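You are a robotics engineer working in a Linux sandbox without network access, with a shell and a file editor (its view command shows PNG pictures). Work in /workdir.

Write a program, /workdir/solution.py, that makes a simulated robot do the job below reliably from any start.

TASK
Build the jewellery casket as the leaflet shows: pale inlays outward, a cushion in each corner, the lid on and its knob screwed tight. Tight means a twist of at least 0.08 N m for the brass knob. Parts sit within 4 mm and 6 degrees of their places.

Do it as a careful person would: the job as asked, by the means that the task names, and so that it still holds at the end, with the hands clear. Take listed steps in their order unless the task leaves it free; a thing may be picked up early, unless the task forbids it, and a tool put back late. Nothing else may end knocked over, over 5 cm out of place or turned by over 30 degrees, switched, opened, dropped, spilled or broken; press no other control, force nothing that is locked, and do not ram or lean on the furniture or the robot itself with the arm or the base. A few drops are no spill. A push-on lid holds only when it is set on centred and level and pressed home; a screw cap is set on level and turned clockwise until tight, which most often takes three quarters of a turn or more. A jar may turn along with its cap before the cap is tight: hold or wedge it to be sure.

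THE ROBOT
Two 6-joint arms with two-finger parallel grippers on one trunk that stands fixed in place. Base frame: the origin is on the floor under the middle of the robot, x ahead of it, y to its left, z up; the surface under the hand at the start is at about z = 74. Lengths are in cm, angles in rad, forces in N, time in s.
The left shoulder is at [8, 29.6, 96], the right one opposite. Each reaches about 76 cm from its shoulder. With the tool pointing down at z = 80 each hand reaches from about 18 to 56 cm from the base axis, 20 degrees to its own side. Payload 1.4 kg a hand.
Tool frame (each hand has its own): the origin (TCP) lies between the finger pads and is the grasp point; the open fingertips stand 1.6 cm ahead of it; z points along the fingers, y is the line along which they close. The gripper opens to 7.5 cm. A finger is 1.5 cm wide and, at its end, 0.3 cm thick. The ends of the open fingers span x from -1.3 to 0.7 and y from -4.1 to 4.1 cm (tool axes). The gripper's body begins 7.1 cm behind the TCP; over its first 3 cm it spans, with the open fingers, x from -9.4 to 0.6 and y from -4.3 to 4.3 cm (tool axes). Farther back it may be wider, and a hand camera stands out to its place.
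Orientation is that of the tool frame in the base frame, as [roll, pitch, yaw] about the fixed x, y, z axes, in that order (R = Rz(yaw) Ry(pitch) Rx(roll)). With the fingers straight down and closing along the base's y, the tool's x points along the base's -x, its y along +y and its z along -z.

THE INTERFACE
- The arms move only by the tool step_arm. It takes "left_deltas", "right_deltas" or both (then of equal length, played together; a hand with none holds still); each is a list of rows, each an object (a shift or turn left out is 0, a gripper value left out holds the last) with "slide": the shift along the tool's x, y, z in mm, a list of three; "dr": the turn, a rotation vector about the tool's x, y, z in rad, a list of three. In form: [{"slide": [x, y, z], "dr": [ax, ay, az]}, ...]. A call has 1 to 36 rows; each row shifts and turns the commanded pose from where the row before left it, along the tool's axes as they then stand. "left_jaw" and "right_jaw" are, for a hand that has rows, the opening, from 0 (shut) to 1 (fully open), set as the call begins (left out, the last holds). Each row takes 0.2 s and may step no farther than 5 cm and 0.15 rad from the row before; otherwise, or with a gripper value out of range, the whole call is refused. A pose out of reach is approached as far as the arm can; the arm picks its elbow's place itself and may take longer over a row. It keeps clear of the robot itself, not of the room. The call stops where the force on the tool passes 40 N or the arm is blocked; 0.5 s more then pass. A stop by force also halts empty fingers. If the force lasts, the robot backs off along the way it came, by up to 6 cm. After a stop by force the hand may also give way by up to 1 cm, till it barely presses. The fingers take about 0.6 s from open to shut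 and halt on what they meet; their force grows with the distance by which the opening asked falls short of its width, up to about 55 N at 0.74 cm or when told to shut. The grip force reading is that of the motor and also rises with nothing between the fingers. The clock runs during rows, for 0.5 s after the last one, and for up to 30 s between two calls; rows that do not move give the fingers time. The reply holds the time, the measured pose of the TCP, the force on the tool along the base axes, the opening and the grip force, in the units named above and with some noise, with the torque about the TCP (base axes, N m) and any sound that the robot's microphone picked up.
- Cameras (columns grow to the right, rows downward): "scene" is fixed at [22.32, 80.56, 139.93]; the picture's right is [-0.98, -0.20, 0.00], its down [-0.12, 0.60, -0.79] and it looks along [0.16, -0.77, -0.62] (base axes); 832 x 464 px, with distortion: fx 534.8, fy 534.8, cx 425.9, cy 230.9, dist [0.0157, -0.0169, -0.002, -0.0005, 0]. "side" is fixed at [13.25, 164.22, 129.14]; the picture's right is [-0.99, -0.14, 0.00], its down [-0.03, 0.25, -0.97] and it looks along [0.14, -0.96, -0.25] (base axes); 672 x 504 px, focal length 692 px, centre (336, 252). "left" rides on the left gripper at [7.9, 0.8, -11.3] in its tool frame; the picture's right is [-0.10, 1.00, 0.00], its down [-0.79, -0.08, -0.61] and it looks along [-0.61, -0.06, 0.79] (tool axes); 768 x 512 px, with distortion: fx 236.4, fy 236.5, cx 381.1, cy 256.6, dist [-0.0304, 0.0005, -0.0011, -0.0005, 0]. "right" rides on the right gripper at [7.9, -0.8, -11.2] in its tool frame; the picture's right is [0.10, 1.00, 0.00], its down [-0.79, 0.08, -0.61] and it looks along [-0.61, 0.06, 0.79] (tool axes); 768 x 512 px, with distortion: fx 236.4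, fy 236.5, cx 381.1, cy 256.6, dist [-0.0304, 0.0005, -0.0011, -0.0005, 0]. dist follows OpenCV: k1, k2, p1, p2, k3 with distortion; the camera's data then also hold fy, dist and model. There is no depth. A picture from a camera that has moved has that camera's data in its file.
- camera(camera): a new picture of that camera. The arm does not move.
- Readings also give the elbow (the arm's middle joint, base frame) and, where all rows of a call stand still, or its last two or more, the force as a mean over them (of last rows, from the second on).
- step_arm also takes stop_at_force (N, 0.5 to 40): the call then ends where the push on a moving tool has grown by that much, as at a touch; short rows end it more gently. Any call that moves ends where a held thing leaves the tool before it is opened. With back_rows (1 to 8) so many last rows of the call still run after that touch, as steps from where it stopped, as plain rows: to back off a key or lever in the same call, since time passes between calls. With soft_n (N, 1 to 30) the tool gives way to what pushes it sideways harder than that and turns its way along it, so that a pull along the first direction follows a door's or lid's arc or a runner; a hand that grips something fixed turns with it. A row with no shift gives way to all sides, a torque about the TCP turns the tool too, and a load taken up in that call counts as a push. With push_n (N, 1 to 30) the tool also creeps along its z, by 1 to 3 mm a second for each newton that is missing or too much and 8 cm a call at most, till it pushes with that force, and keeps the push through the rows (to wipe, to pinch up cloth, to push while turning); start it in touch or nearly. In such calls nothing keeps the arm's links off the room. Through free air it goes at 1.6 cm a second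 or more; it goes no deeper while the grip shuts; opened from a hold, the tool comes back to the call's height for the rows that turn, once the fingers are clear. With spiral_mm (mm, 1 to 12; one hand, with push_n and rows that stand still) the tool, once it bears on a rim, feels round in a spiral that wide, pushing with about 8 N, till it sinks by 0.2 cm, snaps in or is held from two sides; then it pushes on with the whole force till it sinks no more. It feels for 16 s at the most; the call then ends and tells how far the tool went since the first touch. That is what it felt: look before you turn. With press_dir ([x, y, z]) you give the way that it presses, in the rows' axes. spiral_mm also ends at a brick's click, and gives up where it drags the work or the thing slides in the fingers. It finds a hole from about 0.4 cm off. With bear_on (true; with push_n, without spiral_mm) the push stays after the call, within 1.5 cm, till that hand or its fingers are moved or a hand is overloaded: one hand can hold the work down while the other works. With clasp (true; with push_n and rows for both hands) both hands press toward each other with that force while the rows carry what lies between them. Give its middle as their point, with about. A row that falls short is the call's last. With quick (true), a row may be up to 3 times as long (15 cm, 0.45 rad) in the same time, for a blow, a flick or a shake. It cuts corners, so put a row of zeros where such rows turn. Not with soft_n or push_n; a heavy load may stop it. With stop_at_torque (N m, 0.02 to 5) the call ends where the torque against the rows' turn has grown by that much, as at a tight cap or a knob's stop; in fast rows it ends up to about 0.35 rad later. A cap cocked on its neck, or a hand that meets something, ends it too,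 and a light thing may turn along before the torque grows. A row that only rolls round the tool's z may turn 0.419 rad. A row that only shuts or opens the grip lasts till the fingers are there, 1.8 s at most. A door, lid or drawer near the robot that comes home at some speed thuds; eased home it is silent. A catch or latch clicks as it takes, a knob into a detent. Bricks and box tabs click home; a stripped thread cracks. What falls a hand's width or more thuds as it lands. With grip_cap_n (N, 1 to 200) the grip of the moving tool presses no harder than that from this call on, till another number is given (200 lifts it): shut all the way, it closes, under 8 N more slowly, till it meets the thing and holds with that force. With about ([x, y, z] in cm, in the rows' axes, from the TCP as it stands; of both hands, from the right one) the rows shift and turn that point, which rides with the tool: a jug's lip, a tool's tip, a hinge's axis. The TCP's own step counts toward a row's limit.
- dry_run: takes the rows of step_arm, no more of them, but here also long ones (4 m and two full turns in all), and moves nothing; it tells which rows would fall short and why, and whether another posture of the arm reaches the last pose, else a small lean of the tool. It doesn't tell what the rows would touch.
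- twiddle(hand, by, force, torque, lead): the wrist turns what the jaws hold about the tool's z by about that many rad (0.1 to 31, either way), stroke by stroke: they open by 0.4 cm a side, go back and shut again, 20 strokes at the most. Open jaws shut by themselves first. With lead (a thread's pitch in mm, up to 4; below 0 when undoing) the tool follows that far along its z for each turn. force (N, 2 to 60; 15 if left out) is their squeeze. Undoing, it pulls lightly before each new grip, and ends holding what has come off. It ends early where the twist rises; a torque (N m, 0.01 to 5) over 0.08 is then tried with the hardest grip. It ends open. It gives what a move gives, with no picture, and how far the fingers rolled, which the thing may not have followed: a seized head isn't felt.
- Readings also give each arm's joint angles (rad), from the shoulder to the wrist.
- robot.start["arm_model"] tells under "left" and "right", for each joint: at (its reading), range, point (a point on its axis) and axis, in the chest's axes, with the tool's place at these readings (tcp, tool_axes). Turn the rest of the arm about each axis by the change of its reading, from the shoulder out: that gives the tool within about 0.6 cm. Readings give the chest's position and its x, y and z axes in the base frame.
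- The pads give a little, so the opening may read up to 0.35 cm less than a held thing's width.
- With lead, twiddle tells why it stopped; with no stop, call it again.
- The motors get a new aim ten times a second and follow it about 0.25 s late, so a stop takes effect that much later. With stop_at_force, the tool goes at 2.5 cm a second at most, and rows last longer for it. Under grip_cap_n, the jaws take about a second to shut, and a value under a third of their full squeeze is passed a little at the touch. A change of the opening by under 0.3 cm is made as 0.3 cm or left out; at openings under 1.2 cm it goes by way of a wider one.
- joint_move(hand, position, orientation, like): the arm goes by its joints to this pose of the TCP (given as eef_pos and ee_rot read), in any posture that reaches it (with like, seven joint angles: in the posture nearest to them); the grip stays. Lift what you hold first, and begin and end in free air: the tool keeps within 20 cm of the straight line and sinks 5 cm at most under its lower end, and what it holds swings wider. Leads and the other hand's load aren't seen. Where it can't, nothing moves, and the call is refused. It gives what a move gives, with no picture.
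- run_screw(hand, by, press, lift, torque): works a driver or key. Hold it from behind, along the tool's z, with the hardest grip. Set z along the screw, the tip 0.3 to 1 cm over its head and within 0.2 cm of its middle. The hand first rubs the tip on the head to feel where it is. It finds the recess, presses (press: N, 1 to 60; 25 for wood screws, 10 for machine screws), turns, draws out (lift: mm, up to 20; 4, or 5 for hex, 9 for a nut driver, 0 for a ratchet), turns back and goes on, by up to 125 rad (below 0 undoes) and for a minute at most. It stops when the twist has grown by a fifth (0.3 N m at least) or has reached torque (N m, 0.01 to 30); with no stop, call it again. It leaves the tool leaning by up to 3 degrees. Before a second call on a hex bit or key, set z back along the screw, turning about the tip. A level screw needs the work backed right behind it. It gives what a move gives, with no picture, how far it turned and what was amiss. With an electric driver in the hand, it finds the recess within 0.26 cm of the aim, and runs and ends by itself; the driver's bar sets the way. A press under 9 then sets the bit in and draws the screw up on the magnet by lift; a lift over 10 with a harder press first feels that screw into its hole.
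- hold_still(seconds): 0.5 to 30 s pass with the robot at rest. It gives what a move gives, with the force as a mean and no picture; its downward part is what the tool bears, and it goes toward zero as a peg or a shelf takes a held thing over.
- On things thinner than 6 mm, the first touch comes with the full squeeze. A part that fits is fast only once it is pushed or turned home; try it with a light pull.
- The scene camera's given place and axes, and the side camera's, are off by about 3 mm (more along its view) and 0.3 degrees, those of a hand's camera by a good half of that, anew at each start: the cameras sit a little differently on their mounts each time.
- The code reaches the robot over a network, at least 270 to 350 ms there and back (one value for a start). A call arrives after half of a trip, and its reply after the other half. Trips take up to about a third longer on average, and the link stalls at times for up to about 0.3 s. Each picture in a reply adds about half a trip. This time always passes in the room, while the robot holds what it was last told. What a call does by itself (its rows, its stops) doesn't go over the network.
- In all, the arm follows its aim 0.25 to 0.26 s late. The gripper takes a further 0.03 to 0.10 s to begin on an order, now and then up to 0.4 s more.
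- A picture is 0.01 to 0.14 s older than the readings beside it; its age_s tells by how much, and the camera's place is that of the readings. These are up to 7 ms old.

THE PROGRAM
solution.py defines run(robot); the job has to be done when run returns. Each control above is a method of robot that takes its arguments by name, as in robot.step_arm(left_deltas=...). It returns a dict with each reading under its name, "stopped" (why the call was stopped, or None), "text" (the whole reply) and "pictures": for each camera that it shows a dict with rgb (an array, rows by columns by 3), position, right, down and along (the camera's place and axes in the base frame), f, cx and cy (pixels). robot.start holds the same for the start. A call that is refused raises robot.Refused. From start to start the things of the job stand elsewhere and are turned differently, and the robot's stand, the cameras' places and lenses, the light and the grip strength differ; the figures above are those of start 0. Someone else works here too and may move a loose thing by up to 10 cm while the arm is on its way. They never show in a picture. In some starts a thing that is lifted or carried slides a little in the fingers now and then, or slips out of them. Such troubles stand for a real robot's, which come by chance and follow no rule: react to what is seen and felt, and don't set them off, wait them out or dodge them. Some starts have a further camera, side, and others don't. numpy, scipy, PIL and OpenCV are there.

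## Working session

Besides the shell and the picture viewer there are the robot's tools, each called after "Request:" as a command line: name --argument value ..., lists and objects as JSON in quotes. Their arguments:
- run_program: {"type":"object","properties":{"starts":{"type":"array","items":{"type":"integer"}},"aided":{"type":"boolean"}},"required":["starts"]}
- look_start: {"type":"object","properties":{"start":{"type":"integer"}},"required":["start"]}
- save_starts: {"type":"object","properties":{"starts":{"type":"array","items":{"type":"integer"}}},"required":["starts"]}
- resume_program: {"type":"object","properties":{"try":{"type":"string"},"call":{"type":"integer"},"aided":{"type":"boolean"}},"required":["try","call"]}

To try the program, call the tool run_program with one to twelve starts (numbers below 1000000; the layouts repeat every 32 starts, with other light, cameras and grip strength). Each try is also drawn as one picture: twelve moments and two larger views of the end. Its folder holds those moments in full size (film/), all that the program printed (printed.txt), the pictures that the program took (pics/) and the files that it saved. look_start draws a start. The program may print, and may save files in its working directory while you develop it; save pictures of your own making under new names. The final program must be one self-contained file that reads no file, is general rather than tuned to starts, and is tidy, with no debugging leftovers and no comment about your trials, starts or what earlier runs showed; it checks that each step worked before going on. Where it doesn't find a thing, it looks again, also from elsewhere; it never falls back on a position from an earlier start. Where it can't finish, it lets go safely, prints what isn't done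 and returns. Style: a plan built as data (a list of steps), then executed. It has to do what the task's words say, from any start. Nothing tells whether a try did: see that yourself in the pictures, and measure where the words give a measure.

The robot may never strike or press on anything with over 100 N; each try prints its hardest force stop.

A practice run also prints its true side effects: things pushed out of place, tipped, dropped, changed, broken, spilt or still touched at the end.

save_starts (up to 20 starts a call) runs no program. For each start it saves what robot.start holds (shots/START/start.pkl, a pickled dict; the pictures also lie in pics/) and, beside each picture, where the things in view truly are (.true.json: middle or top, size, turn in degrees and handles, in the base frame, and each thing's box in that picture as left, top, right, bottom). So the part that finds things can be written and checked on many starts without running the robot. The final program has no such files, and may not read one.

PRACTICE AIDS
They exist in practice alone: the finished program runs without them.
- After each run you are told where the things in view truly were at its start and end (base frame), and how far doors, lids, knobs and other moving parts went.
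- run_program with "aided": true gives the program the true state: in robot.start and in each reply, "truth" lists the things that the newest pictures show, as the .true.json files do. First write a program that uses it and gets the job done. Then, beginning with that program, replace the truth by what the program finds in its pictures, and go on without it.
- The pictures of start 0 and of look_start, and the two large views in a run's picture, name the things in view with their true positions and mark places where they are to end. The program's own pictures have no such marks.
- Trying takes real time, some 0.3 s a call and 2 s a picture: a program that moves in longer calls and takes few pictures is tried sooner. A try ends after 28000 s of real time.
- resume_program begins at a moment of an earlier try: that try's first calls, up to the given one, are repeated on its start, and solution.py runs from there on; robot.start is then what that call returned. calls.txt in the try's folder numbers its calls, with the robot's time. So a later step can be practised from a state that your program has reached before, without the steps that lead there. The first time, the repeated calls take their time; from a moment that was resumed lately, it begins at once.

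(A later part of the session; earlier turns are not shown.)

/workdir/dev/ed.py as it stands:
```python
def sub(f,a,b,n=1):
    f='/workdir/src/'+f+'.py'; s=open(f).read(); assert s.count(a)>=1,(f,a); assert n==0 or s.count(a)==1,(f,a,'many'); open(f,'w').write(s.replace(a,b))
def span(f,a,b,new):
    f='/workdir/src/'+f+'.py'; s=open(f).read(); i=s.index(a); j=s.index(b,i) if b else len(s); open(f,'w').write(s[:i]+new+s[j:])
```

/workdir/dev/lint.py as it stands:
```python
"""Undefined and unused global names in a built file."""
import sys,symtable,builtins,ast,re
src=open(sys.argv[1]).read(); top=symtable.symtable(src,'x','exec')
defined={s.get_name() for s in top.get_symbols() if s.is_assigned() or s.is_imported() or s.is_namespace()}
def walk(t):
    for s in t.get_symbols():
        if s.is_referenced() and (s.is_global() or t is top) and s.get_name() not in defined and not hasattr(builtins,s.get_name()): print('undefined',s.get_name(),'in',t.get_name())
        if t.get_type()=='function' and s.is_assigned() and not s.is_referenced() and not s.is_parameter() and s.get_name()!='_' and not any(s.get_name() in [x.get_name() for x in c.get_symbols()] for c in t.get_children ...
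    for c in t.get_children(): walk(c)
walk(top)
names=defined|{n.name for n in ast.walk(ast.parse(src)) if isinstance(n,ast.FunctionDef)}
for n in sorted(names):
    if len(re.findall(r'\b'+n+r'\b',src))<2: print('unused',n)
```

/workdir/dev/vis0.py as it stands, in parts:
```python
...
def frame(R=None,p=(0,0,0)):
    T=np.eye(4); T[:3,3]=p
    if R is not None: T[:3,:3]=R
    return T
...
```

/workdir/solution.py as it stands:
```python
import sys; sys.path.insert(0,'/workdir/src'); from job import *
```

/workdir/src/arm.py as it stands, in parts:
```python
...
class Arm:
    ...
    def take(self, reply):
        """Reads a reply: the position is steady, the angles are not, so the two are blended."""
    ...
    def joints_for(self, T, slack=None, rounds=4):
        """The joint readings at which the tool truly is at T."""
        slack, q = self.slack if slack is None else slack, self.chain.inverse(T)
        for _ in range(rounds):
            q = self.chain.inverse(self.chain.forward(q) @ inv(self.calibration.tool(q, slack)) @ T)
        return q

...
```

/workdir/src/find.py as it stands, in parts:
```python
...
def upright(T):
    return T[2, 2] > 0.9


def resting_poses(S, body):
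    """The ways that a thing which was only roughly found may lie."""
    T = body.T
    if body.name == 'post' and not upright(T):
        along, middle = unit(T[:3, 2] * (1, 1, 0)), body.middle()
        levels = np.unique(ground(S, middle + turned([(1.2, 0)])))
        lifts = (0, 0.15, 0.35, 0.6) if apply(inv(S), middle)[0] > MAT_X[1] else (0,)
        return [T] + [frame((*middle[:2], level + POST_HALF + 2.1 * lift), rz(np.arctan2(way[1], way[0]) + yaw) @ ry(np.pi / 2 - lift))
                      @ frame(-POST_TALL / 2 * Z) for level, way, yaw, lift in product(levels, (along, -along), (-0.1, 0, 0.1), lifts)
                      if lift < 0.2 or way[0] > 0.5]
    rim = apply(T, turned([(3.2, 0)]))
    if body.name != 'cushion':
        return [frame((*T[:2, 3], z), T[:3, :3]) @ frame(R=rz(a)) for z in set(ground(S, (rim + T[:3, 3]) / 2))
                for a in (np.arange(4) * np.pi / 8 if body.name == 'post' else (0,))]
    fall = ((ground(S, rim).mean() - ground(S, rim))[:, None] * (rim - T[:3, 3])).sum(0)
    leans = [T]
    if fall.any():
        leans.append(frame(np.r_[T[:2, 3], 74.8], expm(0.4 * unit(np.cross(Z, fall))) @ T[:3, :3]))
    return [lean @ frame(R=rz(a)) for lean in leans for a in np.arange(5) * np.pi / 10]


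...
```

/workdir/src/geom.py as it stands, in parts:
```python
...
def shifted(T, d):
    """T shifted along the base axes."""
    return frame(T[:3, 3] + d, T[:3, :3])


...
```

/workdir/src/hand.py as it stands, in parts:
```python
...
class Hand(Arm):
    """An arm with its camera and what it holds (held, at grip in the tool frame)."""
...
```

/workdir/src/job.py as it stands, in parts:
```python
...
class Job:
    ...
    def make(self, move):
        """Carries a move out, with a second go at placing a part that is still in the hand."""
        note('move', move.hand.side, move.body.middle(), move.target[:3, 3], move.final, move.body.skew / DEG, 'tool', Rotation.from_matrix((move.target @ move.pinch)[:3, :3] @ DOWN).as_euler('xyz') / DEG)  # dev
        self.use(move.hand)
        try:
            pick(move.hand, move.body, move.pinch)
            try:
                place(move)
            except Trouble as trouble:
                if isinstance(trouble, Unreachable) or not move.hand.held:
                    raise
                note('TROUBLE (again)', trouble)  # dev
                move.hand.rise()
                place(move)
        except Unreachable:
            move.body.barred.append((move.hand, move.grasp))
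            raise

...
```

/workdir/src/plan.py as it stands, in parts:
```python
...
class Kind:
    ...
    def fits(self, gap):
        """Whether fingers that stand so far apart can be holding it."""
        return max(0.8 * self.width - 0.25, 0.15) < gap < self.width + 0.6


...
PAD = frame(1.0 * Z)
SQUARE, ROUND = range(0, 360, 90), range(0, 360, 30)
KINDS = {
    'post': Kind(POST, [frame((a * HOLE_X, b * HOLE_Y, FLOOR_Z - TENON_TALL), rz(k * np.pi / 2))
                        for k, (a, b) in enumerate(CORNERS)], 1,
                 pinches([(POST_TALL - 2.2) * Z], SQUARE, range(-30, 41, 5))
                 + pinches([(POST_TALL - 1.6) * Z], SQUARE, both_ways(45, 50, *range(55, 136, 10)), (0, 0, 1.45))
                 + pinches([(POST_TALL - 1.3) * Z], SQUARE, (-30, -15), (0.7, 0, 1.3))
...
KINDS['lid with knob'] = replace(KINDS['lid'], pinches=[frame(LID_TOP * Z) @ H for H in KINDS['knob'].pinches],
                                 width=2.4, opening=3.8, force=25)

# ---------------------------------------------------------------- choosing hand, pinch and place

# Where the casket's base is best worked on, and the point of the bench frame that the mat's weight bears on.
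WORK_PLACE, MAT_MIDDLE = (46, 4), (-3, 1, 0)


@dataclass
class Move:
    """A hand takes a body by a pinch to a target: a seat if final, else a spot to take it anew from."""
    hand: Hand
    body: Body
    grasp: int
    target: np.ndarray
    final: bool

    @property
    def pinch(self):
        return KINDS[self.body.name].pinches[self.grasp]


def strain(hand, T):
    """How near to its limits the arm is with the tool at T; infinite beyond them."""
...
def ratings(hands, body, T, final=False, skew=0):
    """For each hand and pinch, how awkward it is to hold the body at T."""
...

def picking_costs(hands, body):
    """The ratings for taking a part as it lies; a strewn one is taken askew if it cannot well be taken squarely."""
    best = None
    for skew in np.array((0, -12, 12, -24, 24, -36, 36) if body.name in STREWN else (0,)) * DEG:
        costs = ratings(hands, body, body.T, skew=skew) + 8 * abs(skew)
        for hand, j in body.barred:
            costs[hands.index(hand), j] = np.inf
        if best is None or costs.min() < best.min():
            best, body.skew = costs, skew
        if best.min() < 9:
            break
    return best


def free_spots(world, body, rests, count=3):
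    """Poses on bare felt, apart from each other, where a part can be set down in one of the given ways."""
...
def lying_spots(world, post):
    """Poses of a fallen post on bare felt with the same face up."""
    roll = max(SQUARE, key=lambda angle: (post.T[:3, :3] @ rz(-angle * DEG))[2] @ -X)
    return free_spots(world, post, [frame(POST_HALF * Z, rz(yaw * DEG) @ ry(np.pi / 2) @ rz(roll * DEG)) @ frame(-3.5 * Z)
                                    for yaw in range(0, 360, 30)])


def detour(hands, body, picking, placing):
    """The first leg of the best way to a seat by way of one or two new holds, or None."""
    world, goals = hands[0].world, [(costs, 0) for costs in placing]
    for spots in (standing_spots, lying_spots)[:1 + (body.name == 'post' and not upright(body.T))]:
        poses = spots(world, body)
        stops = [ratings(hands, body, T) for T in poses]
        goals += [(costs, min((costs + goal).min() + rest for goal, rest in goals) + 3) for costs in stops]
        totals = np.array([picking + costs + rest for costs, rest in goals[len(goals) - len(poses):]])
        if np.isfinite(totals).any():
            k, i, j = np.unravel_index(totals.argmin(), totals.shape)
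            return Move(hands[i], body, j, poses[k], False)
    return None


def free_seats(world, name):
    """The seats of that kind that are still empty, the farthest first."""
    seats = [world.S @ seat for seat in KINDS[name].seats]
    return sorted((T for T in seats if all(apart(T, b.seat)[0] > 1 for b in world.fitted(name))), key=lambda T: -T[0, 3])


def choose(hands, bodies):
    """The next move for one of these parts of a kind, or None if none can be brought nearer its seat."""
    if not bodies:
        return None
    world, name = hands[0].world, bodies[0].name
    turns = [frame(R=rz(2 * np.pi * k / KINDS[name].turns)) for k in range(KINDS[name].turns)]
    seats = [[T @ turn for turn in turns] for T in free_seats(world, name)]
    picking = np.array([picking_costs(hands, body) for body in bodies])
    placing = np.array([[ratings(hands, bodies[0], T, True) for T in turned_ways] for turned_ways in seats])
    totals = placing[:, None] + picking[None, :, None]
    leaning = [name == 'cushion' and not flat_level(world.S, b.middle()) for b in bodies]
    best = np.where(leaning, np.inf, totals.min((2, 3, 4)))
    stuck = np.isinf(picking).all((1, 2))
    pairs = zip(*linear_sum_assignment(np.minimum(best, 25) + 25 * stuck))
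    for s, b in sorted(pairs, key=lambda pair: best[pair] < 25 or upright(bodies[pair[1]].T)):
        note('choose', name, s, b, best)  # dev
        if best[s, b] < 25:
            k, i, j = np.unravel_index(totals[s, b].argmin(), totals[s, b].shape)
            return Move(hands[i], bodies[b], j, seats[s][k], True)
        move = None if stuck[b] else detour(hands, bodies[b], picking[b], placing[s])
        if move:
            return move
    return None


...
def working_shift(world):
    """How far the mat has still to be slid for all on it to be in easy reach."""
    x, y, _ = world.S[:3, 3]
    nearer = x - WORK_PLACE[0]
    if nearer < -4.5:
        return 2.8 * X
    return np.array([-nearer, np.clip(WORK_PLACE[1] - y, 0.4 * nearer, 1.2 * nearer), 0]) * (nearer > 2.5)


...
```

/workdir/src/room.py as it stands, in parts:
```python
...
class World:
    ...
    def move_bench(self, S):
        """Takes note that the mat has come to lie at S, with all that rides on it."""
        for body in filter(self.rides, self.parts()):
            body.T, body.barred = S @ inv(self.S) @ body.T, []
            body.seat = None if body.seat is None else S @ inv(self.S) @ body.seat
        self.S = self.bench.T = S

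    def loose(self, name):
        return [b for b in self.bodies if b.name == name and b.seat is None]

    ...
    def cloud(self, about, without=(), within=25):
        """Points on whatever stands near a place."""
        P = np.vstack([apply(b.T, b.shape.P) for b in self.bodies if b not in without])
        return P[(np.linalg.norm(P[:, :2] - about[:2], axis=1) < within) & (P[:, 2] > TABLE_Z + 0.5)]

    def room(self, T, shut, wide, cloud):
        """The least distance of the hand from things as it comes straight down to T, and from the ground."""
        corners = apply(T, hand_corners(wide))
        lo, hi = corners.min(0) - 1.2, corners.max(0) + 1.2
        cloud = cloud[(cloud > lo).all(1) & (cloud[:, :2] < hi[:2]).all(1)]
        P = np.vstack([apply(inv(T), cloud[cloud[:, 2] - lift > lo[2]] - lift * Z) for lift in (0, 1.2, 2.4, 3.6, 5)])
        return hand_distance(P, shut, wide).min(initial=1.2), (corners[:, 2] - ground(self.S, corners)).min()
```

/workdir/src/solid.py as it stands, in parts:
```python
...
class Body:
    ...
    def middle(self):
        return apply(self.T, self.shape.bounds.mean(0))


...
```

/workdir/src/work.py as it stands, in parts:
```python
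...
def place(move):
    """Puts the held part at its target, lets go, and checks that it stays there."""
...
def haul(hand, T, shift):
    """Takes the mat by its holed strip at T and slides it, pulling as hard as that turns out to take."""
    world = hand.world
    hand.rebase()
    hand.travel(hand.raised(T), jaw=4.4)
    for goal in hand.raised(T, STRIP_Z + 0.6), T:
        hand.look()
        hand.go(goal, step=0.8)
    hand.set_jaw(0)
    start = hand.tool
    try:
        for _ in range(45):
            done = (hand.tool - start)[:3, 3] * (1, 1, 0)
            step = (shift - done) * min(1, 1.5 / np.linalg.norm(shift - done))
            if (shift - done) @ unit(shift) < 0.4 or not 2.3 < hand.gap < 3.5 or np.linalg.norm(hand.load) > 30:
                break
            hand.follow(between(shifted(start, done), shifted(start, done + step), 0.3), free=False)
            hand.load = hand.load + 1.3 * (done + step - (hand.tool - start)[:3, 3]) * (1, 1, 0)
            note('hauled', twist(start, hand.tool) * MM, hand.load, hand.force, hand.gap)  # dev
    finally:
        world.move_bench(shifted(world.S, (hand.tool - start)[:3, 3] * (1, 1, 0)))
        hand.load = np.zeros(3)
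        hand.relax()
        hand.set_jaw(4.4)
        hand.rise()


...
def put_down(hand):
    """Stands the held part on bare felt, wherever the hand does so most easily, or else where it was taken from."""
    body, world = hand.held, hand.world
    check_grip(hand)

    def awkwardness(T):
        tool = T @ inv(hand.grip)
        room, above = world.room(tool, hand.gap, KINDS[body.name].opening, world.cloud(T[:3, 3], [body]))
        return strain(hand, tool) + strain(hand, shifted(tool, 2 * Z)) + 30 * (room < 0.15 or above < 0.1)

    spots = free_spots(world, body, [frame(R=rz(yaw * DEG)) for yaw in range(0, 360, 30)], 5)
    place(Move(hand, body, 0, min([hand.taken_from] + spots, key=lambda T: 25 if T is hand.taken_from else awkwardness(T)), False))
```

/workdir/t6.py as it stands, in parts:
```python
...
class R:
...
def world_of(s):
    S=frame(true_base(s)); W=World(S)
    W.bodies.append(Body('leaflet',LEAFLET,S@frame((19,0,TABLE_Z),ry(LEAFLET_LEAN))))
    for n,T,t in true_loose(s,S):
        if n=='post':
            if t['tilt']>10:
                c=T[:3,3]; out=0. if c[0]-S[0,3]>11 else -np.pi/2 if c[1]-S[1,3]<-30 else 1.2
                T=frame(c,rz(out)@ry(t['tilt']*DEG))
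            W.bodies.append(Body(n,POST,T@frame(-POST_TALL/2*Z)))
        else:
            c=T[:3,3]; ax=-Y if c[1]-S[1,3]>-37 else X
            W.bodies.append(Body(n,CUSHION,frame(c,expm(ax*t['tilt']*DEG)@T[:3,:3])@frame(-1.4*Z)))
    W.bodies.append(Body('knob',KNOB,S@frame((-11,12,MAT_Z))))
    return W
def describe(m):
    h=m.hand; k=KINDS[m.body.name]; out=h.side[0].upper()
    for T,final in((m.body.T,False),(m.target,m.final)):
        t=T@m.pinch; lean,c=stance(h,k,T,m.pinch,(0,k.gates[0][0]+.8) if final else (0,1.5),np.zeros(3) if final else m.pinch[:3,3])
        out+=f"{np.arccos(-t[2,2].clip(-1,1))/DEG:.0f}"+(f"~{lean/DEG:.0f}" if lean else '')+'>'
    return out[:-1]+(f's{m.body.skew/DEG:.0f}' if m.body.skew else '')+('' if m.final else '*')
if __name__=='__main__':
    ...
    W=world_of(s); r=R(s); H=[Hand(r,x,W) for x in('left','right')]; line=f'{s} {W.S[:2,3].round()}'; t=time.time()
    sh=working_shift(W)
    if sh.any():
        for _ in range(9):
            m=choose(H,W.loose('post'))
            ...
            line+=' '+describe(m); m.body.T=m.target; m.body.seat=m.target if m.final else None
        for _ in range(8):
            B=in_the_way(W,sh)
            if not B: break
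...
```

View /workdir/v/a.png

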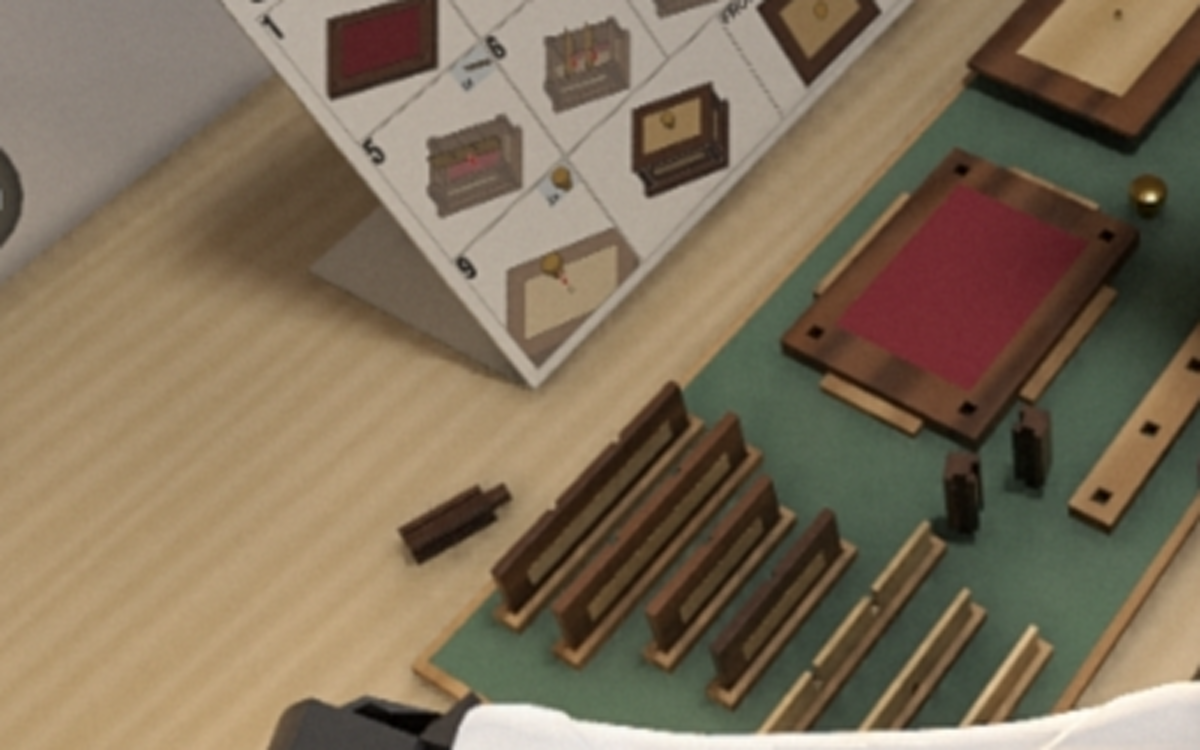

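```bash
cd /workdir; grep -n "KINDS\[" src/*.py | cut -c1-170; sed -n '/^class Body/,/^def \|^class [^B]/p' src/solid.py; cat dev/ed.py
```

```text
src/job.py:69:                world.bodies += find_loose(world.S, views, world.bodies, name, KINDS[name].shape, missing)
src/plan.py:72:KINDS['lid with knob'] = replace(KINDS['lid'], pinches=[frame(LID_TOP * Z) @ H for H in KINDS['knob'].pinches],
src/plan.py:92:        return KINDS[self.body.name].pinches[self.grasp]
src/plan.py:129:    world, kind = hands[0].world, KINDS[body.name]
src/plan.py:193:    turn = 360 // min(KINDS[body.name].turns, 4)
src/plan.py:220:    seats = [world.S @ seat for seat in KINDS[name].seats]
src/plan.py:229:    turns = [frame(R=rz(2 * np.pi * k / KINDS[name].turns)) for k in range(KINDS[name].turns)]
src/work.py:98:    kind = KINDS[body.name]
src/work.py:140:    world, gates = hand.world, KINDS[hand.held.name].gates
src/work.py:165:    if hand.gap < KINDS[body.name].width and not KINDS[body.name].fits(hand.gap):
src/work.py:208:    body, kind = hand.held, KINDS[hand.held.name]
src/work.py:319:    level = KINDS['knob'].gates[0][0]
src/work.py:383:        if not KINDS['knob'].fits(hand.gap):
src/work.py:445:    kind, left = KINDS[body.name], 0
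src/work.py:516:        room, above = world.room(tool, hand.gap, KINDS[body.name].opening, world.cloud(T[:3, 3], [body]))
class Body:
    """A named shape at a pose T in the base frame; a firm one may serve as a landmark."""

    def __init__(self, name, shape, T, firm=False):
        self.name, self.shape, self.T, self.firm = name, shape, T, firm
        self.seat, self.barred, self.skew, self.merit, self.grooves = None, [], 0, 0, np.zeros(3)

    def middle(self):
        return apply(self.T, self.shape.bounds.mean(0))


def cast(bodies, origin, rays):
def sub(f,a,b,n=1):
    f='/workdir/src/'+f+'.py'; s=open(f).read(); assert s.count(a)>=1,(f,a); assert n==0 or s.count(a)==1,(f,a,'many'); open(f,'w').write(s.replace(a,b))
def span(f,a,b,new):
    f='/workdir/src/'+f+'.py'; s=open(f).read(); i=s.index(a); j=s.index(b,i) if b else len(s); open(f,'w').write(s[:i]+new+s[j:])
```

```bash
cd /workdir; cat src/see.py; cat src/solid.py
```

```text
from functools import cached_property
import cv2
from kit import *

# ---------------------------------------------------------------- fitting the model to pictures

# Slices through a finger in the tool frame: z, least x, greatest x, inner y, outer y.
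FINGER = np.array([(1.6, -0.5, 0.7, 0.0, 0.3), (0.0, -2.0, 0.8, 0.07, 0.87), (-2.0, -4.0, 0.85, 0.16, 1.66),
                   (-4.3, -8.5, 1.0, 0.26, 2.76), (-6.9, -9.2, 0.7, 0.3, 2.8)])
# The outline that a hand's camera sees of a wide open finger: up the pad's far edge, round the tip and down its back.
FINGER_OUTLINE = np.array([(-4, 3.95, -2), (-0.5, 3.73, 1.56), (0.6, 3.8, 1.56), (0.6, 4.06, 1.56), (0.6, 4.33, -0.15),
                           (0.6, 4.68, -1.6)])


class View:
    """A picture, with the camera's pose as told and as fitted (T)."""

    def __init__(self, picture):
        self.rgb = np.asarray(picture['rgb'], np.uint8)
        self.h, self.w = self.rgb.shape[:2]
        self.f = np.array([picture['f'], picture.get('fy', picture['f'])])
        self.c = np.array([picture['cx'], picture['cy']])
        self.dist = np.array(picture.get('dist', np.zeros(5)), float)
        U, _, V = np.linalg.svd(np.stack([picture['right'], picture['down'], picture['along']], 1))
        self.told = self.T = frame(picture['position'], U @ V)
        self.mask, self.sure = np.zeros((self.h, self.w), bool), True

    def pixels(self, C):
        """Pixels of points given in the camera's frame."""
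        xy = np.clip(C[..., :2] / np.maximum(C[..., 2:], 1e-3), -2.6, 2.6)
        x, y = xy[..., 0], xy[..., 1]
        k1, k2, p1, p2, k3 = self.dist
        r = x * x + y * y
        g = 1 + r * (k1 + r * (k2 + r * k3))
        return np.stack([x * g + 2 * p1 * x * y + p2 * (r + 2 * x * x),
                         y * g + p1 * (r + 2 * y * y) + 2 * p2 * x * y], -1) * self.f + self.c

    def project(self, P):
        return self.pixels(apply(inv(self.T), P))

    def rays(self, uv):
        C = np.ones((len(uv), 3))
        C[:, :2] = (uv - self.c) / self.f
        for _ in range(4):
            C[:, :2] += (uv - self.pixels(C)) / self.f
        return C @ self.T[:3, :3].T

    def shows(self, P, margin=3):
        """Which points lie inside the picture and off the masked part."""
        C = apply(inv(self.T), P)
        uv = self.pixels(C)
        spread = np.linalg.norm(C[:, :2] / np.maximum(C[:, 2:], 1e-3) * self.f / (self.w, self.h), axis=1)
        ok = ((C[:, 2] > 2) & (spread < 0.9) & (uv > margin).all(1)
              & (uv < (self.w - 1 - margin, self.h - 1 - margin)).all(1))
        u, v = np.round(uv[ok]).astype(int).T
        ok[ok] = ~self.mask[v, u]
        return ok

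    @cached_property
    def colours(self):
        return self.rgb.astype(np.float32)

    @cached_property
    def yellowness(self):
        """A grey picture in which brass is light, whatever it mirrors."""
        ratio = cv2.medianBlur((self.colours[..., 1] + 10) / (self.colours[..., 2] + 10), 3)
        return np.dstack([50 * ratio.clip(0.5, 2.2) - 12] * 3)

    def sample(self, uv, image=None):
        uv, image = uv.astype(np.float32), self.colours if image is None else image
        return cv2.remap(image, uv[..., 0], uv[..., 1], cv2.INTER_LINEAR, borderMode=cv2.BORDER_REPLICATE)

    def mask_out(self, solids, margin):
        """Masks convex solids, each given by its corners."""
        mask = self.mask.astype(np.uint8)
        for P in solids:
            cv2.fillConvexPoly(mask, cv2.convexHull(np.round(self.project(P)).astype(np.int32)), 1)
        self.mask = cv2.dilate(mask, np.ones((margin, margin))) > 0


def gripper_solids(gap):
    """The corners of the convex pieces of the fingers and the gripper's body, in the tool frame."""
    solids = [grid((-9, 1.0), (-5, 5), (-7.5, -5.7)), grid((-8, 0.8), (-3.6, 3.6), (-13, -7))]
    for side in (-1, 1):
        rings = [grid(s[1:3], side * (gap / 2 + s[3:]), s[:1]) for s in FINGER]
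        solids += [np.vstack(pair) for pair in zip(rings, rings[1:])]
    return solids


def tone(colour):
    """Log brightness and red-green balance: what edges are told by."""
    level = np.log(colour + 12)
    return np.stack([level.mean(-1), 2.5 * (level[..., 1] - level[..., 0])], -1)


def outline(view, skins):
    """Evenly spread points and directions along the outline that convex skins have in a view."""
    points, directions = [], []
    hulls = [P[cv2.convexHull(view.project(P).astype(np.float32), returnPoints=False)[:, 0]] for P in skins]
    for P in hulls:
        D = np.roll(P, -1, 0) - P
        ends = np.r_[0, np.cumsum(np.linalg.norm(D, axis=1))]
        at = np.interp(np.arange(0.1, ends[-1], 0.3 / len(skins)), ends, np.arange(len(ends)))
        i = at.astype(int)
        rim = P[i] + (at - i)[:, None] * D[i]
        others = [view.project(other).astype(np.float32) for other in hulls if other is not P]
        free = [all(cv2.pointPolygonTest(other, uv, False) < 0 for other in others) for uv in view.project(rim).tolist()]
        points.append(rim[free])
        directions.append(unit(D[i])[free])
    return np.vstack(points), np.vstack(directions)


def visible_edges(view, bodies, wanted, room=2.0):
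    """Edge points of the wanted bodies that show a clean step, with their normals and that step."""
    rounded = bool(wanted[0].shape.skins)
    if rounded:
        P, D = outline(view, [apply(wanted[0].T, skin) for skin in wanted[0].shape.skins])
        bodies = [b for b in bodies if b is not wanted[0]]
    else:
        P = np.vstack([apply(b.T, b.shape.P) for b in wanted])
        D = np.vstack([b.shape.D @ b.T[:3, :3].T for b in wanted])
    eye = view.T[:3, 3]
    i = np.flatnonzero(view.shows(P))
    rays = P[i] - eye
    i = i[cast(bodies, eye, rays)[0] > 1 - (0.3 if rounded else 0.03) / np.linalg.norm(rays, axis=1)]
    uv = view.project(P[i])
    normal = unit(view.project(P[i] + 0.01 * D[i]) - uv)[:, ::-1] * (1, -1)
    if wanted[0].shape is KNOB:
        return P[i], normal, np.tile((-0.4, 0.), (len(i), 1))
    probes = uv[:, None] + np.array([-room, -0.25, 0.25, room])[:, None] * normal[:, None]
    _, mat, _, N = cast(bodies, eye, view.rays(probes.reshape(-1, 2)))
    mat, N = mat.reshape(-1, 4), N.reshape(-1, 4, 3)
    if rounded:
        mat[:, :2], N[:, :2] = wanted[0].shape.mat[0], 0.5 * Z
    even = ((mat[:, ::2] == mat[:, 1::2]) & (np.abs(N[:, ::2] - N[:, 1::2]).sum(2) < 0.3)).all(1)
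    shade = tone(COLOURS[mat[:, 1:3]] * (0.55 + 0.45 * N[:, 1:3, 2:].clip(-0.5, 1)))
    step = shade[:, 1] - shade[:, 0]
    ok = even & (np.linalg.norm(step, axis=1) > 0.2) & ((mat != UNKNOWN).all(1) | (not wanted[0].firm))
    return P[i][ok], normal[ok], step[ok]


def finger_edges(view):
    """Edge points of both open fingers, with their normals and steps, for a view posed in the tool frame."""
    sides = list(zip(FINGER_OUTLINE, FINGER_OUTLINE[1:], (12, 4, 2, 8, 7)))
    P = np.vstack([np.linspace(a, b, n + 2)[1:-1] for a, b, n in sides])
    D = np.vstack([np.tile(unit(b - a), (n, 1)) for a, b, n in sides])
    P, D = np.vstack([P, P * (1, -1, 1)]), np.vstack([D, D * (-1, 1, -1)])
    return P, unit(view.project(P + 0.01 * D) - view.project(P))[:, ::-1] * (1, -1), np.tile((0.6, 0.), (len(P), 1))


def find_edges(view, P, normal, step, reach):
    """Searches along each normal for the expected step; gives its pixel and a weight."""
    def profile(at, offsets):
        line = at[:, None] + offsets[:, None] * normal[:, None]
        return sum(view.sample(line + a * normal[:, None, ::-1] * (-1, 1)) for a in (-1.2, 0, 1.2)) / 3

    if not len(P):
        return np.zeros((0, 2)), np.zeros(0)
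    pitch, k = (0.5, 3) if reach < 9 else (1.0, 2)
    n = round(reach / pitch) + k + 1
    offsets, at = np.arange(-n, n + 1) * pitch, view.project(P)
    tones = tone(profile(at, offsets))
    rise, e = tones[:, 2 * k:] - tones[:, :-2 * k], unit(step)[:, None]
    score = (rise * e).sum(2) - 0.4 * np.abs(rise[..., 0] * e[..., 1] - rise[..., 1] * e[..., 0])
    offsets, peak = offsets[k:-k], np.zeros(score.shape, bool)
    peak[:, 1:-1] = (score[:, 1:-1] >= score[:, :-2]) & (score[:, 1:-1] > score[:, 2:])
    worth = np.minimum(score / np.linalg.norm(step, axis=1)[:, None], 1) * np.exp(-0.5 * (offsets / reach) ** 2)
    worth = np.where(peak & (score > 0.12), worth, 0)
    at, worth = at + offsets[worth.argmax(1), None] * normal, worth.max(1)
    near = np.arange(-5, 6) * 0.5
    for _ in range(2 if reach < 9 else 0):
        c = profile(at, near)
        w = np.maximum((np.diff(c, axis=1) * (c[:, 8] - c[:, 2])[:, None]).sum(2), 0) ** 2 * np.hanning(12)[1:-1]
        at = at + ((w * (near[1:] - 0.25)).sum(1) / (w.sum(1) + 1e-9))[:, None] * normal
    return at, np.where(worth > 0.2, np.minimum(1.5 * worth, 1), 0)


def tones_across(view, body, P, normal, shifts):
    """For each shift of a body's edge points, the tones at two pixels on either side of each."""
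    line = view.project(P + shifts[:, None])[:, :, None] + np.array([-2, -1, 1, 2])[:, None] * normal[:, None]
    image = view.yellowness if body.shape is KNOB else view.colours
    return tone(view.sample(line.reshape(len(shifts), -1, 2), image)).reshape(len(shifts), -1, 4, 2)


def align_brass(knob, views, bodies, root, prior):
    """Shifts the knob till its outline best parts yellow from less yellow; root weighs its way from the prior."""
    for step in (0.1, 0.03):
        shifts = grid(*[np.arange(-4, 5) * step] * 3)
        total = -0.3 * ((apply(inv(prior), knob.T[:3, 3] + shifts) @ root[:, :3].T) ** 2).sum(1)
        for view in views:
            P, normal, _ = visible_edges(view, bodies, [knob])
            if len(P):
                level = tones_across(view, knob, P, normal, shifts)[..., 0]
                total += (level @ (0.5, 0.5, -0.5, -0.5)).clip(-0.3, 0.45).sum(1)
        knob.T = shifted(knob.T, shifts[total.argmax()])


def align(thing, views, bodies, wanted, sigma, reaches, prior=None):
    """Moves thing (a view, or the one wanted body) till the wanted edges lie on those in the views.

    sigma is how far it may be from the prior along and about its own axes, as six numbers or as a
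    root of their covariance. Gives the share of edge points that match, and how many do.
    """
    prior = thing.T if prior is None else prior
    root = np.linalg.inv(np.diag(sigma) if np.ndim(sigma) == 1 else sigma)
    if wanted[0].shape is KNOB:
        return align_brass(thing, views, bodies, root, prior)
    return align_edges(thing, views, lambda view: visible_edges(view, bodies, wanted), root, reaches, prior)


def align_edges(thing, views, edges, root, reaches, prior):
    """Does the work of align, given a function that tells the edges that a view should show."""
    def misses(T):
        out = []
        for view, (P, normal, at) in zip(views, found):
            to_camera = inv(T) if thing is view else inv(view.T) @ T @ inv(start)
            out.append(((view.pixels(apply(to_camera, P)) - at) * normal).sum(1))
        return np.concatenate(out)

    for reach in reaches:
        start, found, weight = thing.T, [], []
        for view in views:
            P, normal, step = edges(view)
            at, w = find_edges(view, P, normal, step, reach)
            found.append((P, normal, at))
            weight.append(w)
        weight = np.concatenate([[], *weight])
        if weight.sum() < 4:
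            return 0., 0
        for scale in (reach / 2, reach / 3, reach / 5, max(reach / 8, 0.4)):
            r = misses(thing.T)
            J = np.stack([(misses(moved(thing.T, 1e-4 * d)) - r) / 1e-4 for d in np.eye(6)], 1)
            w = weight / (1 + (r / scale) ** 2) ** 2 / max(scale, 0.7) ** 2
            off = twist(np.eye(4), inv(prior) @ thing.T)
            thing.T = moved(thing.T, -np.linalg.solve(J.T @ (J * w[:, None]) + root.T @ root,
                                                      J.T @ (w * r) + root.T @ root @ off))
    matched = (np.abs(misses(thing.T)) < 1) & (weight > 0)
    return matched.mean(), matched.sum()


def agreement(body, views, bodies, shifts=np.zeros((1, 3))):
    """For each shift, how many more of a body's edge points the views bear out than not; and how many they show."""
    total, count = np.zeros(len(shifts)), 0
    for view in views:
        P, normal, step = visible_edges(view, bodies, [body], 1.5)
        if len(P):
            tones = tones_across(view, body, P, normal, shifts)
            rise = ((tones[:, :, 2:] - tones[:, :, :2]) * unit(step)[:, None]).sum(3).max(2)
            total += (np.clip(rise / (0.6 * np.linalg.norm(step, axis=1).clip(0, 0.6)), -0.3, 1) - 0.45).sum(1)
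            count += len(P)
    return total, count


def merit(body, views, bodies):
    """About 0.3 for a body that is where the views show it, and below zero for one that is not."""
    score, count = agreement(body, views, bodies)
    return score[0] / (count + 20)


def best_fit(body, views, bodies, starts, shifts, sigma, tries=3):
    """Fits a body from the most promising of some poses, each tried with all the shifts; gives its merit."""
    tried, fits = [], []
    for body.T in starts:
        scores, _ = agreement(body, views, bodies, shifts)
        tried.append((scores.max(), shifted(body.T, shifts[scores.argmax()])))
    for _, body.T in sorted(tried, key=lambda fit: -fit[0])[:tries]:
        align(body, views, bodies, [body], sigma, (5, 3, 2))
        fits.append((agreement(body, views, bodies)[0], body.T))
    body.T = max(fits, key=lambda fit: fit[0])[1]
    return merit(body, views, bodies)


def felt_and_velvet(view):
    """How green and how red each pixel is, each from 0 to 1."""
    r, g, b = np.moveaxis(np.log(cv2.GaussianBlur(view.colours, (0, 0), 1.2) + 6), -1, 0)
    return np.dstack([np.minimum(g - r + 0.03, g - b - 0.05) / 0.08, (r - 2 * g + b - 0.5) / 0.2]).clip(0, 1)


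def aim_roughly(view, bodies, span=0.14):
    """Turns the camera till felt and velvet lie where the picture has them."""
    uv = grid(np.arange(4, view.w, 9), np.arange(4, view.h, 9))
    rays = view.rays(uv[~view.mask[uv[:, 1], uv[:, 0]]].astype(float))
    length, mat, _, _ = cast(bodies, view.T[:3, 3], rays)
    known = (mat != UNKNOWN) & (length < 90)
    if known.sum() < 50:
        return
    P = (view.T[:3, 3] + length[:, None] * rays)[known]
    want = np.stack([np.where(mat[known] == FELT, 1, -1), np.where(mat[known] == VELVET, 2, -1)], 1)
    maps = np.dstack([cv2.GaussianBlur(felt_and_velvet(view), (0, 0), 3), np.ones((view.h, view.w))])
    maps[view.mask] = 0
    maps = np.pad(maps[1:-1, 1:-1], ((1, 1), (1, 1), (0, 0))).astype(np.float32)

    def score(T):
        m = view.sample(view.pixels(apply(inv(T), P))[None], maps)[0]
        return ((2 * m[:, :2] - m[:, 2:]) * want).sum() / max(m[:, 2].sum(), 0.7 * len(P))

    for step, n in ((span / 3, 3), (span / 7, 1), (span / 14, 1)):
        turns = grid(*[np.arange(-n, n + 1) * step] * 3)
        view.T = max((moved(view.T, np.r_[0, 0, 0, turn]) for turn in turns), key=score)
from geom import *

# ---------------------------------------------------------------- solids made of boxes

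AIR, TABLE, BEECH, FELT, WALNUT, VELVET, MAPLE, BRASS, PAPER, STEEL, UNKNOWN = range(11)
COLOURS = np.array([(1, 1, 1), (215, 185, 125), (215, 170, 105), (75, 110, 75), (115, 72, 42),
                    (145, 45, 52), (220, 190, 125), (190, 150, 50), (215, 200, 180), (70, 70, 72),
                    (190, 170, 150)], float)


def box(x, y, z, material=AIR):
    """Each extent is a half width about zero or a pair of bounds."""
    spans = np.array([(-a, a) if np.isscalar(a) else sorted(a) for a in (x, y, z)], float)
    return spans[:, 0], spans[:, 1], material


def cut(solid, *voids):
    """The boxes that are left of a box once the voids are taken out of it."""
    boxes = [solid]
    for void_lo, void_hi, _ in voids:
        left = []
        for lo, hi, material in boxes:
            if (np.minimum(hi, void_hi) - np.maximum(lo, void_lo) <= 1e-6).any():
                left.append((lo, hi, material))
                continue
            for a in (2, 0, 1):
                axis = np.arange(3) == a
                if void_lo[a] > lo[a] + 1e-6:
                    left.append((lo, np.where(axis, void_lo, hi), material))
                    lo = np.where(axis, void_lo, lo)
                if void_hi[a] < hi[a] - 1e-6:
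                    left.append((np.where(axis, void_hi, lo), hi, material))
                    hi = np.where(axis, void_hi, hi)
        boxes = left
    return boxes


def turned(profile, squareness=2.):
    """Points on rings (radius, height) about z; they are circles, or rounded squares if squarer."""
    way = np.stack([f(np.arange(40) * np.pi / 20) for f in (np.cos, np.sin)], 1)
    way /= np.linalg.norm(way, squareness, axis=1)[:, None]
    return np.vstack([np.c_[radius * way, np.full(40, z)] for radius, z in profile])


class Shape:
    """A union of boxes, with sample points (P) and directions (D) along its edges.

    A round thing also has skins: points on its convex pieces, whose outline is what pictures show of it.
    """

    def __init__(self, boxes, spacing=0.5, skins=()):
        self.skins = skins
        self.lo, self.hi, self.mat = (np.array(column) for column in zip(*boxes))
        self.bounds, self.volume = np.array([self.lo.min(0), self.hi.max(0)]), (self.hi - self.lo).prod(1).sum()
        points, axes = [], []
        for lo, size in zip(self.lo, self.hi - self.lo):
            for a in np.flatnonzero((size > 0.12) & (size < 100)):
                n = int(max(1, round(min(size[a] / spacing, 1.7 * (size[a] / spacing) ** 0.75))))
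                points.append(lo + size * np.roll(grid((np.arange(n) + 0.5) / n, (0, 1), (0, 1)), a, 1))
                axes += [a] * 4 * n
        P, A, E = np.vstack(points), np.array(axes), np.eye(3)
        around = np.sort([self.material(P + 0.02 * (u * E[(A + 1) % 3] + v * E[(A + 2) % 3]))
                          for u in (-1, 1) for v in (-1, 1)], 0)
        air = (around == AIR).sum(0)
        keep = np.flatnonzero((air == 1) | (air == 3) | ((air == 2) & (around[2] != around[3])))
        keep = keep[np.unique(np.round(2 * P[keep] / spacing + 0.13), axis=0, return_index=True)[1]]
        self.P, self.D = (np.vstack(skins), None) if skins else (P[keep], E[A[keep]])

    def material(self, P):
        inside = ((P[:, None] > self.lo) & (P[:, None] < self.hi)).all(2)
        return np.where(inside.any(1), self.mat[::-1][inside[:, ::-1].argmax(1)], AIR)

    def cast(self, origin, rays):
        """The rays that hit, with the length, material and face axis of each hit."""
        k = 1 / np.where(np.abs(rays) < 1e-9, 1e-9, rays).T
        a, b = (self.bounds - origin)[:, :, None] * k
        near = np.flatnonzero(np.minimum(a, b).max(0) < np.maximum(a, b).min(0))
        k = k[:, near]
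        best, mat, axis = np.full(len(near), np.inf), np.zeros(len(near), int), np.zeros(len(near), int)
        for lo, hi, material in zip(self.lo - origin, self.hi - origin, self.mat) if len(near) else ():
            a, b = lo[:, None] * k, hi[:, None] * k
            enter = np.minimum(a, b)
            t = enter.max(0)
            hit = np.flatnonzero((t < np.maximum(a, b).min(0)) & (t > 0) & (t < best + 1e-4))
            best[hit], mat[hit], axis[hit] = t[hit], material, enter[:, hit].argmax(0)
        ok = np.isfinite(best)
        return near[ok], best[ok], mat[ok], axis[ok]


class Body:
    """A named shape at a pose T in the base frame; a firm one may serve as a landmark."""

    def __init__(self, name, shape, T, firm=False):
        self.name, self.shape, self.T, self.firm = name, shape, T, firm
        self.seat, self.barred, self.skew, self.merit, self.grooves = None, [], 0, 0, np.zeros(3)

    def middle(self):
        return apply(self.T, self.shape.bounds.mean(0))


def cast(bodies, origin, rays):
    """For each ray: length to the first hit, its material, the body's number and the normal."""
    n = len(rays)
    length, mat, who, normal = np.full(n, 1e4), np.full(n, UNKNOWN), np.full(n, -1), np.zeros((n, 3))
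    for j, body in enumerate(bodies):
        R = body.T[:3, :3]
        local = rays @ R
        hits = body.shape.cast((origin - body.T[:3, 3]) @ R, local)
        nearer = hits[1] < length[hits[0]]
        i, t, material, axis = (column[nearer] for column in hits)
        length[i], mat[i], who[i] = t, material, j
        normal[i] = -np.sign(local[i, axis])[:, None] * R.T[axis]
    return length, mat, who, normal
```

```bash
cd /workdir; cp -r src v/src_bak_1900; cd dev; python - <<'E'
from ed import *
sub('solid',"""        self.seat, self.barred, self.skew, self.merit, self.grooves = None, [], 0, 0, np.zeros(3)
""","""        self.seat, self.merit, self.grooves = None, 0, np.zeros(3)
        self.barred, self.skew, self.endwise = [], 0, False
""")
sub('plan',"""                                 width=2.4, opening=3.8, force=25)
""","""                                 width=2.4, opening=3.8, force=25)
# How a fallen post is taken that lies too far off and too much askew to be taken by its sides.
ENDWISE = replace(KINDS['post'], width=POST_TALL, opening=7.5, force=20,
                  pinches=[frame(POST_TALL / 2 * Z, rz(angle * DEG) @ rx(np.pi / 2)) @ H for angle in SQUARE
                           for H in pinches([0 * Z], (0, 180), range(0, 46, 5), (0.1, 0, 1.35))])


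def kind_of(body):
    return ENDWISE if body.endwise else KINDS[body.name]

""")
sub('plan',"""    grasp: int
    target: np.ndarray
    final: bool

    @property
    def pinch(self):
        return KINDS[self.body.name].pinches[self.grasp]
""","""    pinch: np.ndarray
    target: np.ndarray
    final: bool
""")
sub('plan',"world, kind = hands[0].world, KINDS[body.name]","world, kind = hands[0].world, kind_of(body)")
span('plan',"def picking_costs","        if best is None or",'''def picking_costs(hands, body, endwise=False):
    """The ratings for taking a part as it lies; a strewn one is taken askew if it cannot well be taken squarely."""
    best, body.endwise = None, endwise
    for skew in np.array((0, -12, 12, -24, 24, -36, 36) if body.name in STREWN and not endwise else (0,)) * DEG:
        costs = ratings(hands, body, body.T, skew=skew) + 8 * abs(skew)
        for hand, barred in body.barred:
            costs[hands.index(hand), [pinch is barred for pinch in kind_of(body).pinches]] = np.inf
''')
span('plan',"def detour(","def free_seats",'''def cheapest(hands, body, targets, totals, final=False):
    """The move that costs least by a table of targets, hands and pinches; None if none is possible."""
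    if not np.isfinite(totals).any():
        return None
    k, i, j = np.unravel_index(np.argmin(totals), np.shape(totals))
    return Move(hands[i], body, kind_of(body).pinches[j], targets[k], final)


def detour(hands, body, picking, placing):
    """The first leg of the best way to a seat by way of one or two new holds, or None."""
    world, goals = hands[0].world, [(costs, 0) for costs in placing]
    for spots in (standing_spots, lying_spots)[:1 + fallen(body)]:
        poses = spots(world, body)
        stops = [ratings(hands, body, T) for T in poses]
        goals += [(costs, min((costs + goal).min() + rest for goal, rest in goals) + 3) for costs in stops]
        move = cheapest(hands, body, poses, [picking + costs + rest for costs, rest in goals[len(goals) - len(poses):]])
        if move:
            return move
    return None


def fetch(hands, post):
    """A move that takes a fallen post by its ends to where it is easily taken by its sides, or None."""
    poses = lying_spots(hands[0].world, post)
    onward = [ratings(hands, post, T).min() for T in poses]
    picking = picking_costs(hands, post, True)
    return cheapest(hands, post, poses, [picking + ratings(hands, post, T) + rest for T, rest in zip(poses, onward)])


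''')
sub('plan',"""            k, i, j = np.unravel_index(totals[s, b].argmin(), totals[s, b].shape)
            return Move(hands[i], bodies[b], j, seats[s][k], True)
        move = None if stuck[b] else detour(hands, bodies[b], picking[b], placing[s])
""","""            return cheapest(hands, bodies[b], seats[s], totals[s, b], True)
        move = None if stuck[b] else detour(hands, bodies[b], picking[b], placing[s])
        move = move or fallen(bodies[b]) and fetch(hands, bodies[b])
""")
sub('find','''def resting_poses(S, body):
    """The ways that a thing which was only roughly found may lie."""
    T = body.T
    if body.name == 'post' and not upright(T):''','''def fallen(body):
    return body.name == 'post' and not upright(body.T)


def resting_poses(S, body):
    """The ways that a thing which was only roughly found may lie."""
    T = body.T
    if fallen(body):''')
sub('work',"    kind = KINDS[body.name]\n\n    def goal","    kind = kind_of(body)\n\n    def goal")
sub('work',"if hand.gap < KINDS[body.name].width and not KINDS[body.name].fits(hand.gap):","if hand.gap < kind_of(body).width and not kind_of(body).fits(hand.gap):")
sub('work',"kind, left = KINDS[body.name], 0","kind, left = kind_of(body), 0")
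sub('work',"hand.gap, KINDS[body.name].opening,","hand.gap, kind_of(body).opening,")
sub('work',"""    spots = free_spots(world, body, [frame(R=rz(yaw * DEG)) for yaw in range(0, 360, 30)], 5)
    place(Move(hand, body, 0, min(""","""    spots = free_spots(world, body, [frame(R=rz(yaw * DEG)) for yaw in range(0, 360, 30)], 5)
    place(Move(hand, body, inv(hand.grip), min(""")
sub('job',"move.body.barred.append((move.hand, move.grasp))","move.body.barred.append((move.hand, move.pinch))")
sub('work',"""    start = hand.tool
    try:""","""    start, hand.load = hand.tool, 3 * Z
    try:""")
sub('work','''"""Takes the mat by its holed strip at T and slides it, pulling as hard as that turns out to take."""''','''"""Takes the mat by its holed strip at T, eases its weight and slides it, pulling as hard as that takes."""''')
E
cd ..; python - <<'E'
s=open('t6.py').read()
s=s.replace("k=KINDS[m.body.name]","k=kind_of(m.body)").replace("out=0. if c[0]","out=1.2 if s==20 else 0. if c[0]").replace("+('' if m.final else '*')","+('' if m.final else '*')+'E'*m.body.endwise")
open('t6.py','w').write(s)
E
(timeout 550 python t6.py 9 > v/t6a.txt 2>&1 &) ; timeout 550 python t6.py 20 21 > v/t6b.txt 2>&1; sleep 5; cat v/t6a.txt v/t6b.txt
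```

```text
9 [45. -5.] | L29>5* R45>45* L25>25 R5>5 L0>0 R0>0 | L30~2>30~4 L10>10 | L40>40 L10>10 | L20>20 | L20>20 L10>10 | R7>10* R0>0* R20>20 R0>0 R10>10 R0>0 | R10>10 | R20>20 54
20 [ 55. -10.] R25>25 R15>15 R10>10 cR19>10* haul l y9 c2 [46.  1.] | FAIL | L20>20 L10>10 | L30>30 L10>10 | L10>10 | L10>10 L10>10 | R10>10* L10>10 R10>10 R20>20 R0>0 | R15>15 | L20>20 back l y9 c2 66
21 [50.  0.] R20>20 L35>35* R45>45* L25>25 L5>5 R5>5 cR10>20* cR28>0* haul r y9 c2 [46.  4.] | | L20>20 L0>0 | L20>20 L10>10 | L10>10 | L10>10 L10>10 | L10>10 R20>20 L0>0 R0>0 | R20>20 | L20>20 back l y9 c3 66
```

```bash
cd /workdir; cat > t12.py <<'E'
from t6 import *
W=world_of(20); r=R(20); H=[Hand(r,x,W) for x in('left','right')]; h=H[0]
W.move_bench(shifted(W.S,working_shift(W)))
b=[b for b in W.loose('post') if not upright(b.T)][0]
k=ENDWISE
for yaw in (69,):
  b.T=frame((70.9,18.6,74.9),rz(yaw*DEG)@ry(np.pi/2))@frame(-POST_TALL/2*Z)
  for j,p in enumerate(k.pinches):
    T=b.T@p
    if T[2,2]>-0.45: continue
    q=h.joints_for(T)
    if q[2]>0.: print(yaw,j,np.round((p@PAD)[:3,3],1),round(np.arccos(-T[2,2])/DEG),q.round(2),strain(h,T),strain(h,shifted(T,1.5*Z)),W.room(T,k.width,k.opening,W.cloud(T[:3,3],[b])))
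  print(np.min(picking_costs(H,b,True)))
E
python t12.py
```

```text
69 56 [-0.1  0.4  3.1] 60 [-0.1   1.26  1.24 -0.39 -0.23 -3.01] inf inf (np.float64(-2.2650004846555913), np.float64(-3.8022413359521607))
69 57 [-0.1  0.3  3.1] 55 [-0.11  1.22  1.22 -0.24 -0.21 -2.99] inf inf (np.float64(-1.8047094433704145), np.float64(-3.086108411991475))
69 58 [-0.1  0.3  3.1] 50 [-0.11  1.18  1.18 -0.08 -0.2  -2.97] inf inf (np.float64(-1.0500066012246378), np.float64(-2.0562322160942585))
69 59 [-0.2  0.3  3.1] 45 [-0.11  1.17  1.12  0.08 -0.18 -2.96] inf inf (np.float64(-0.4409883324579962), np.float64(-1.1859650045003036))
69 68 [-0.3  0.1  3.1] 40 [-0.15  1.43  0.23  0.79 -0.14  0.17] inf inf (np.float64(-0.2885100345016774), np.float64(0.32281632340833255))
69 69 [-0.3  0.2  3.1] 45 [-0.14  1.28  0.59  0.5  -0.16  0.16] 0.26069551155596804 0.2654763928741967 (np.float64(-0.4649182173603925), np.float64(0.1181980515339518))
inf
```

```bash
cd /workdir/dev; python - <<'E'
from ed import *
sub('plan','''    """How far the mat has still to be slid for all on it to be in easy reach."""
    x, y, _ = world.S[:3, 3]
    nearer = x - WORK_PLACE[0]
''','''    """How far the mat has still to be slid for all on it to be in easy reach, and to leave room for all behind it."""
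    x, y, _ = world.S[:3, 3]
    behind = any(fallen(post) and post.middle()[0] > x + MAT_X[1] for post in world.loose('post'))
    nearer = x - WORK_PLACE[0] + 3 * behind
''')
E
cd ..; sed -i 's/^        for _ in range(8):\n            B=in/XX/' t6.py; python - <<'E'
s=open('/workdir/t6.py').read()
s=s.replace("        for _ in range(8):\n            B=in","        sh=working_shift(W)\n        for _ in range(8):\n            B=in")
open('/workdir/t6.py','w').write(s)
E
timeout 550 python t6.py 20
```

```text
20 [ 55. -10.] R25>25 R15>15 R10>10 cR19>10* haul l y9 c2 [43.  4.] | L45>45*E L15>15* R45>45* L15>15 | L20>20 L0>0 | L20>20 L0>0 | L0>0 | L10>10 L10>10 | R10>10* L10>10 R10>10 L0>0 R0>0 | R15>15 | L10>10 back l y9 c2 83
```

```bash
cd /workdir; python build.py v/built.py && python dev/lint.py v/built.py | grep -v "unused local"; du -sh runs; df -h /workdir | tail -1
```

```text
2451 lines
unused run
2.3G	runs
/dev/vda        252G  4.0G   78G   5% /
```

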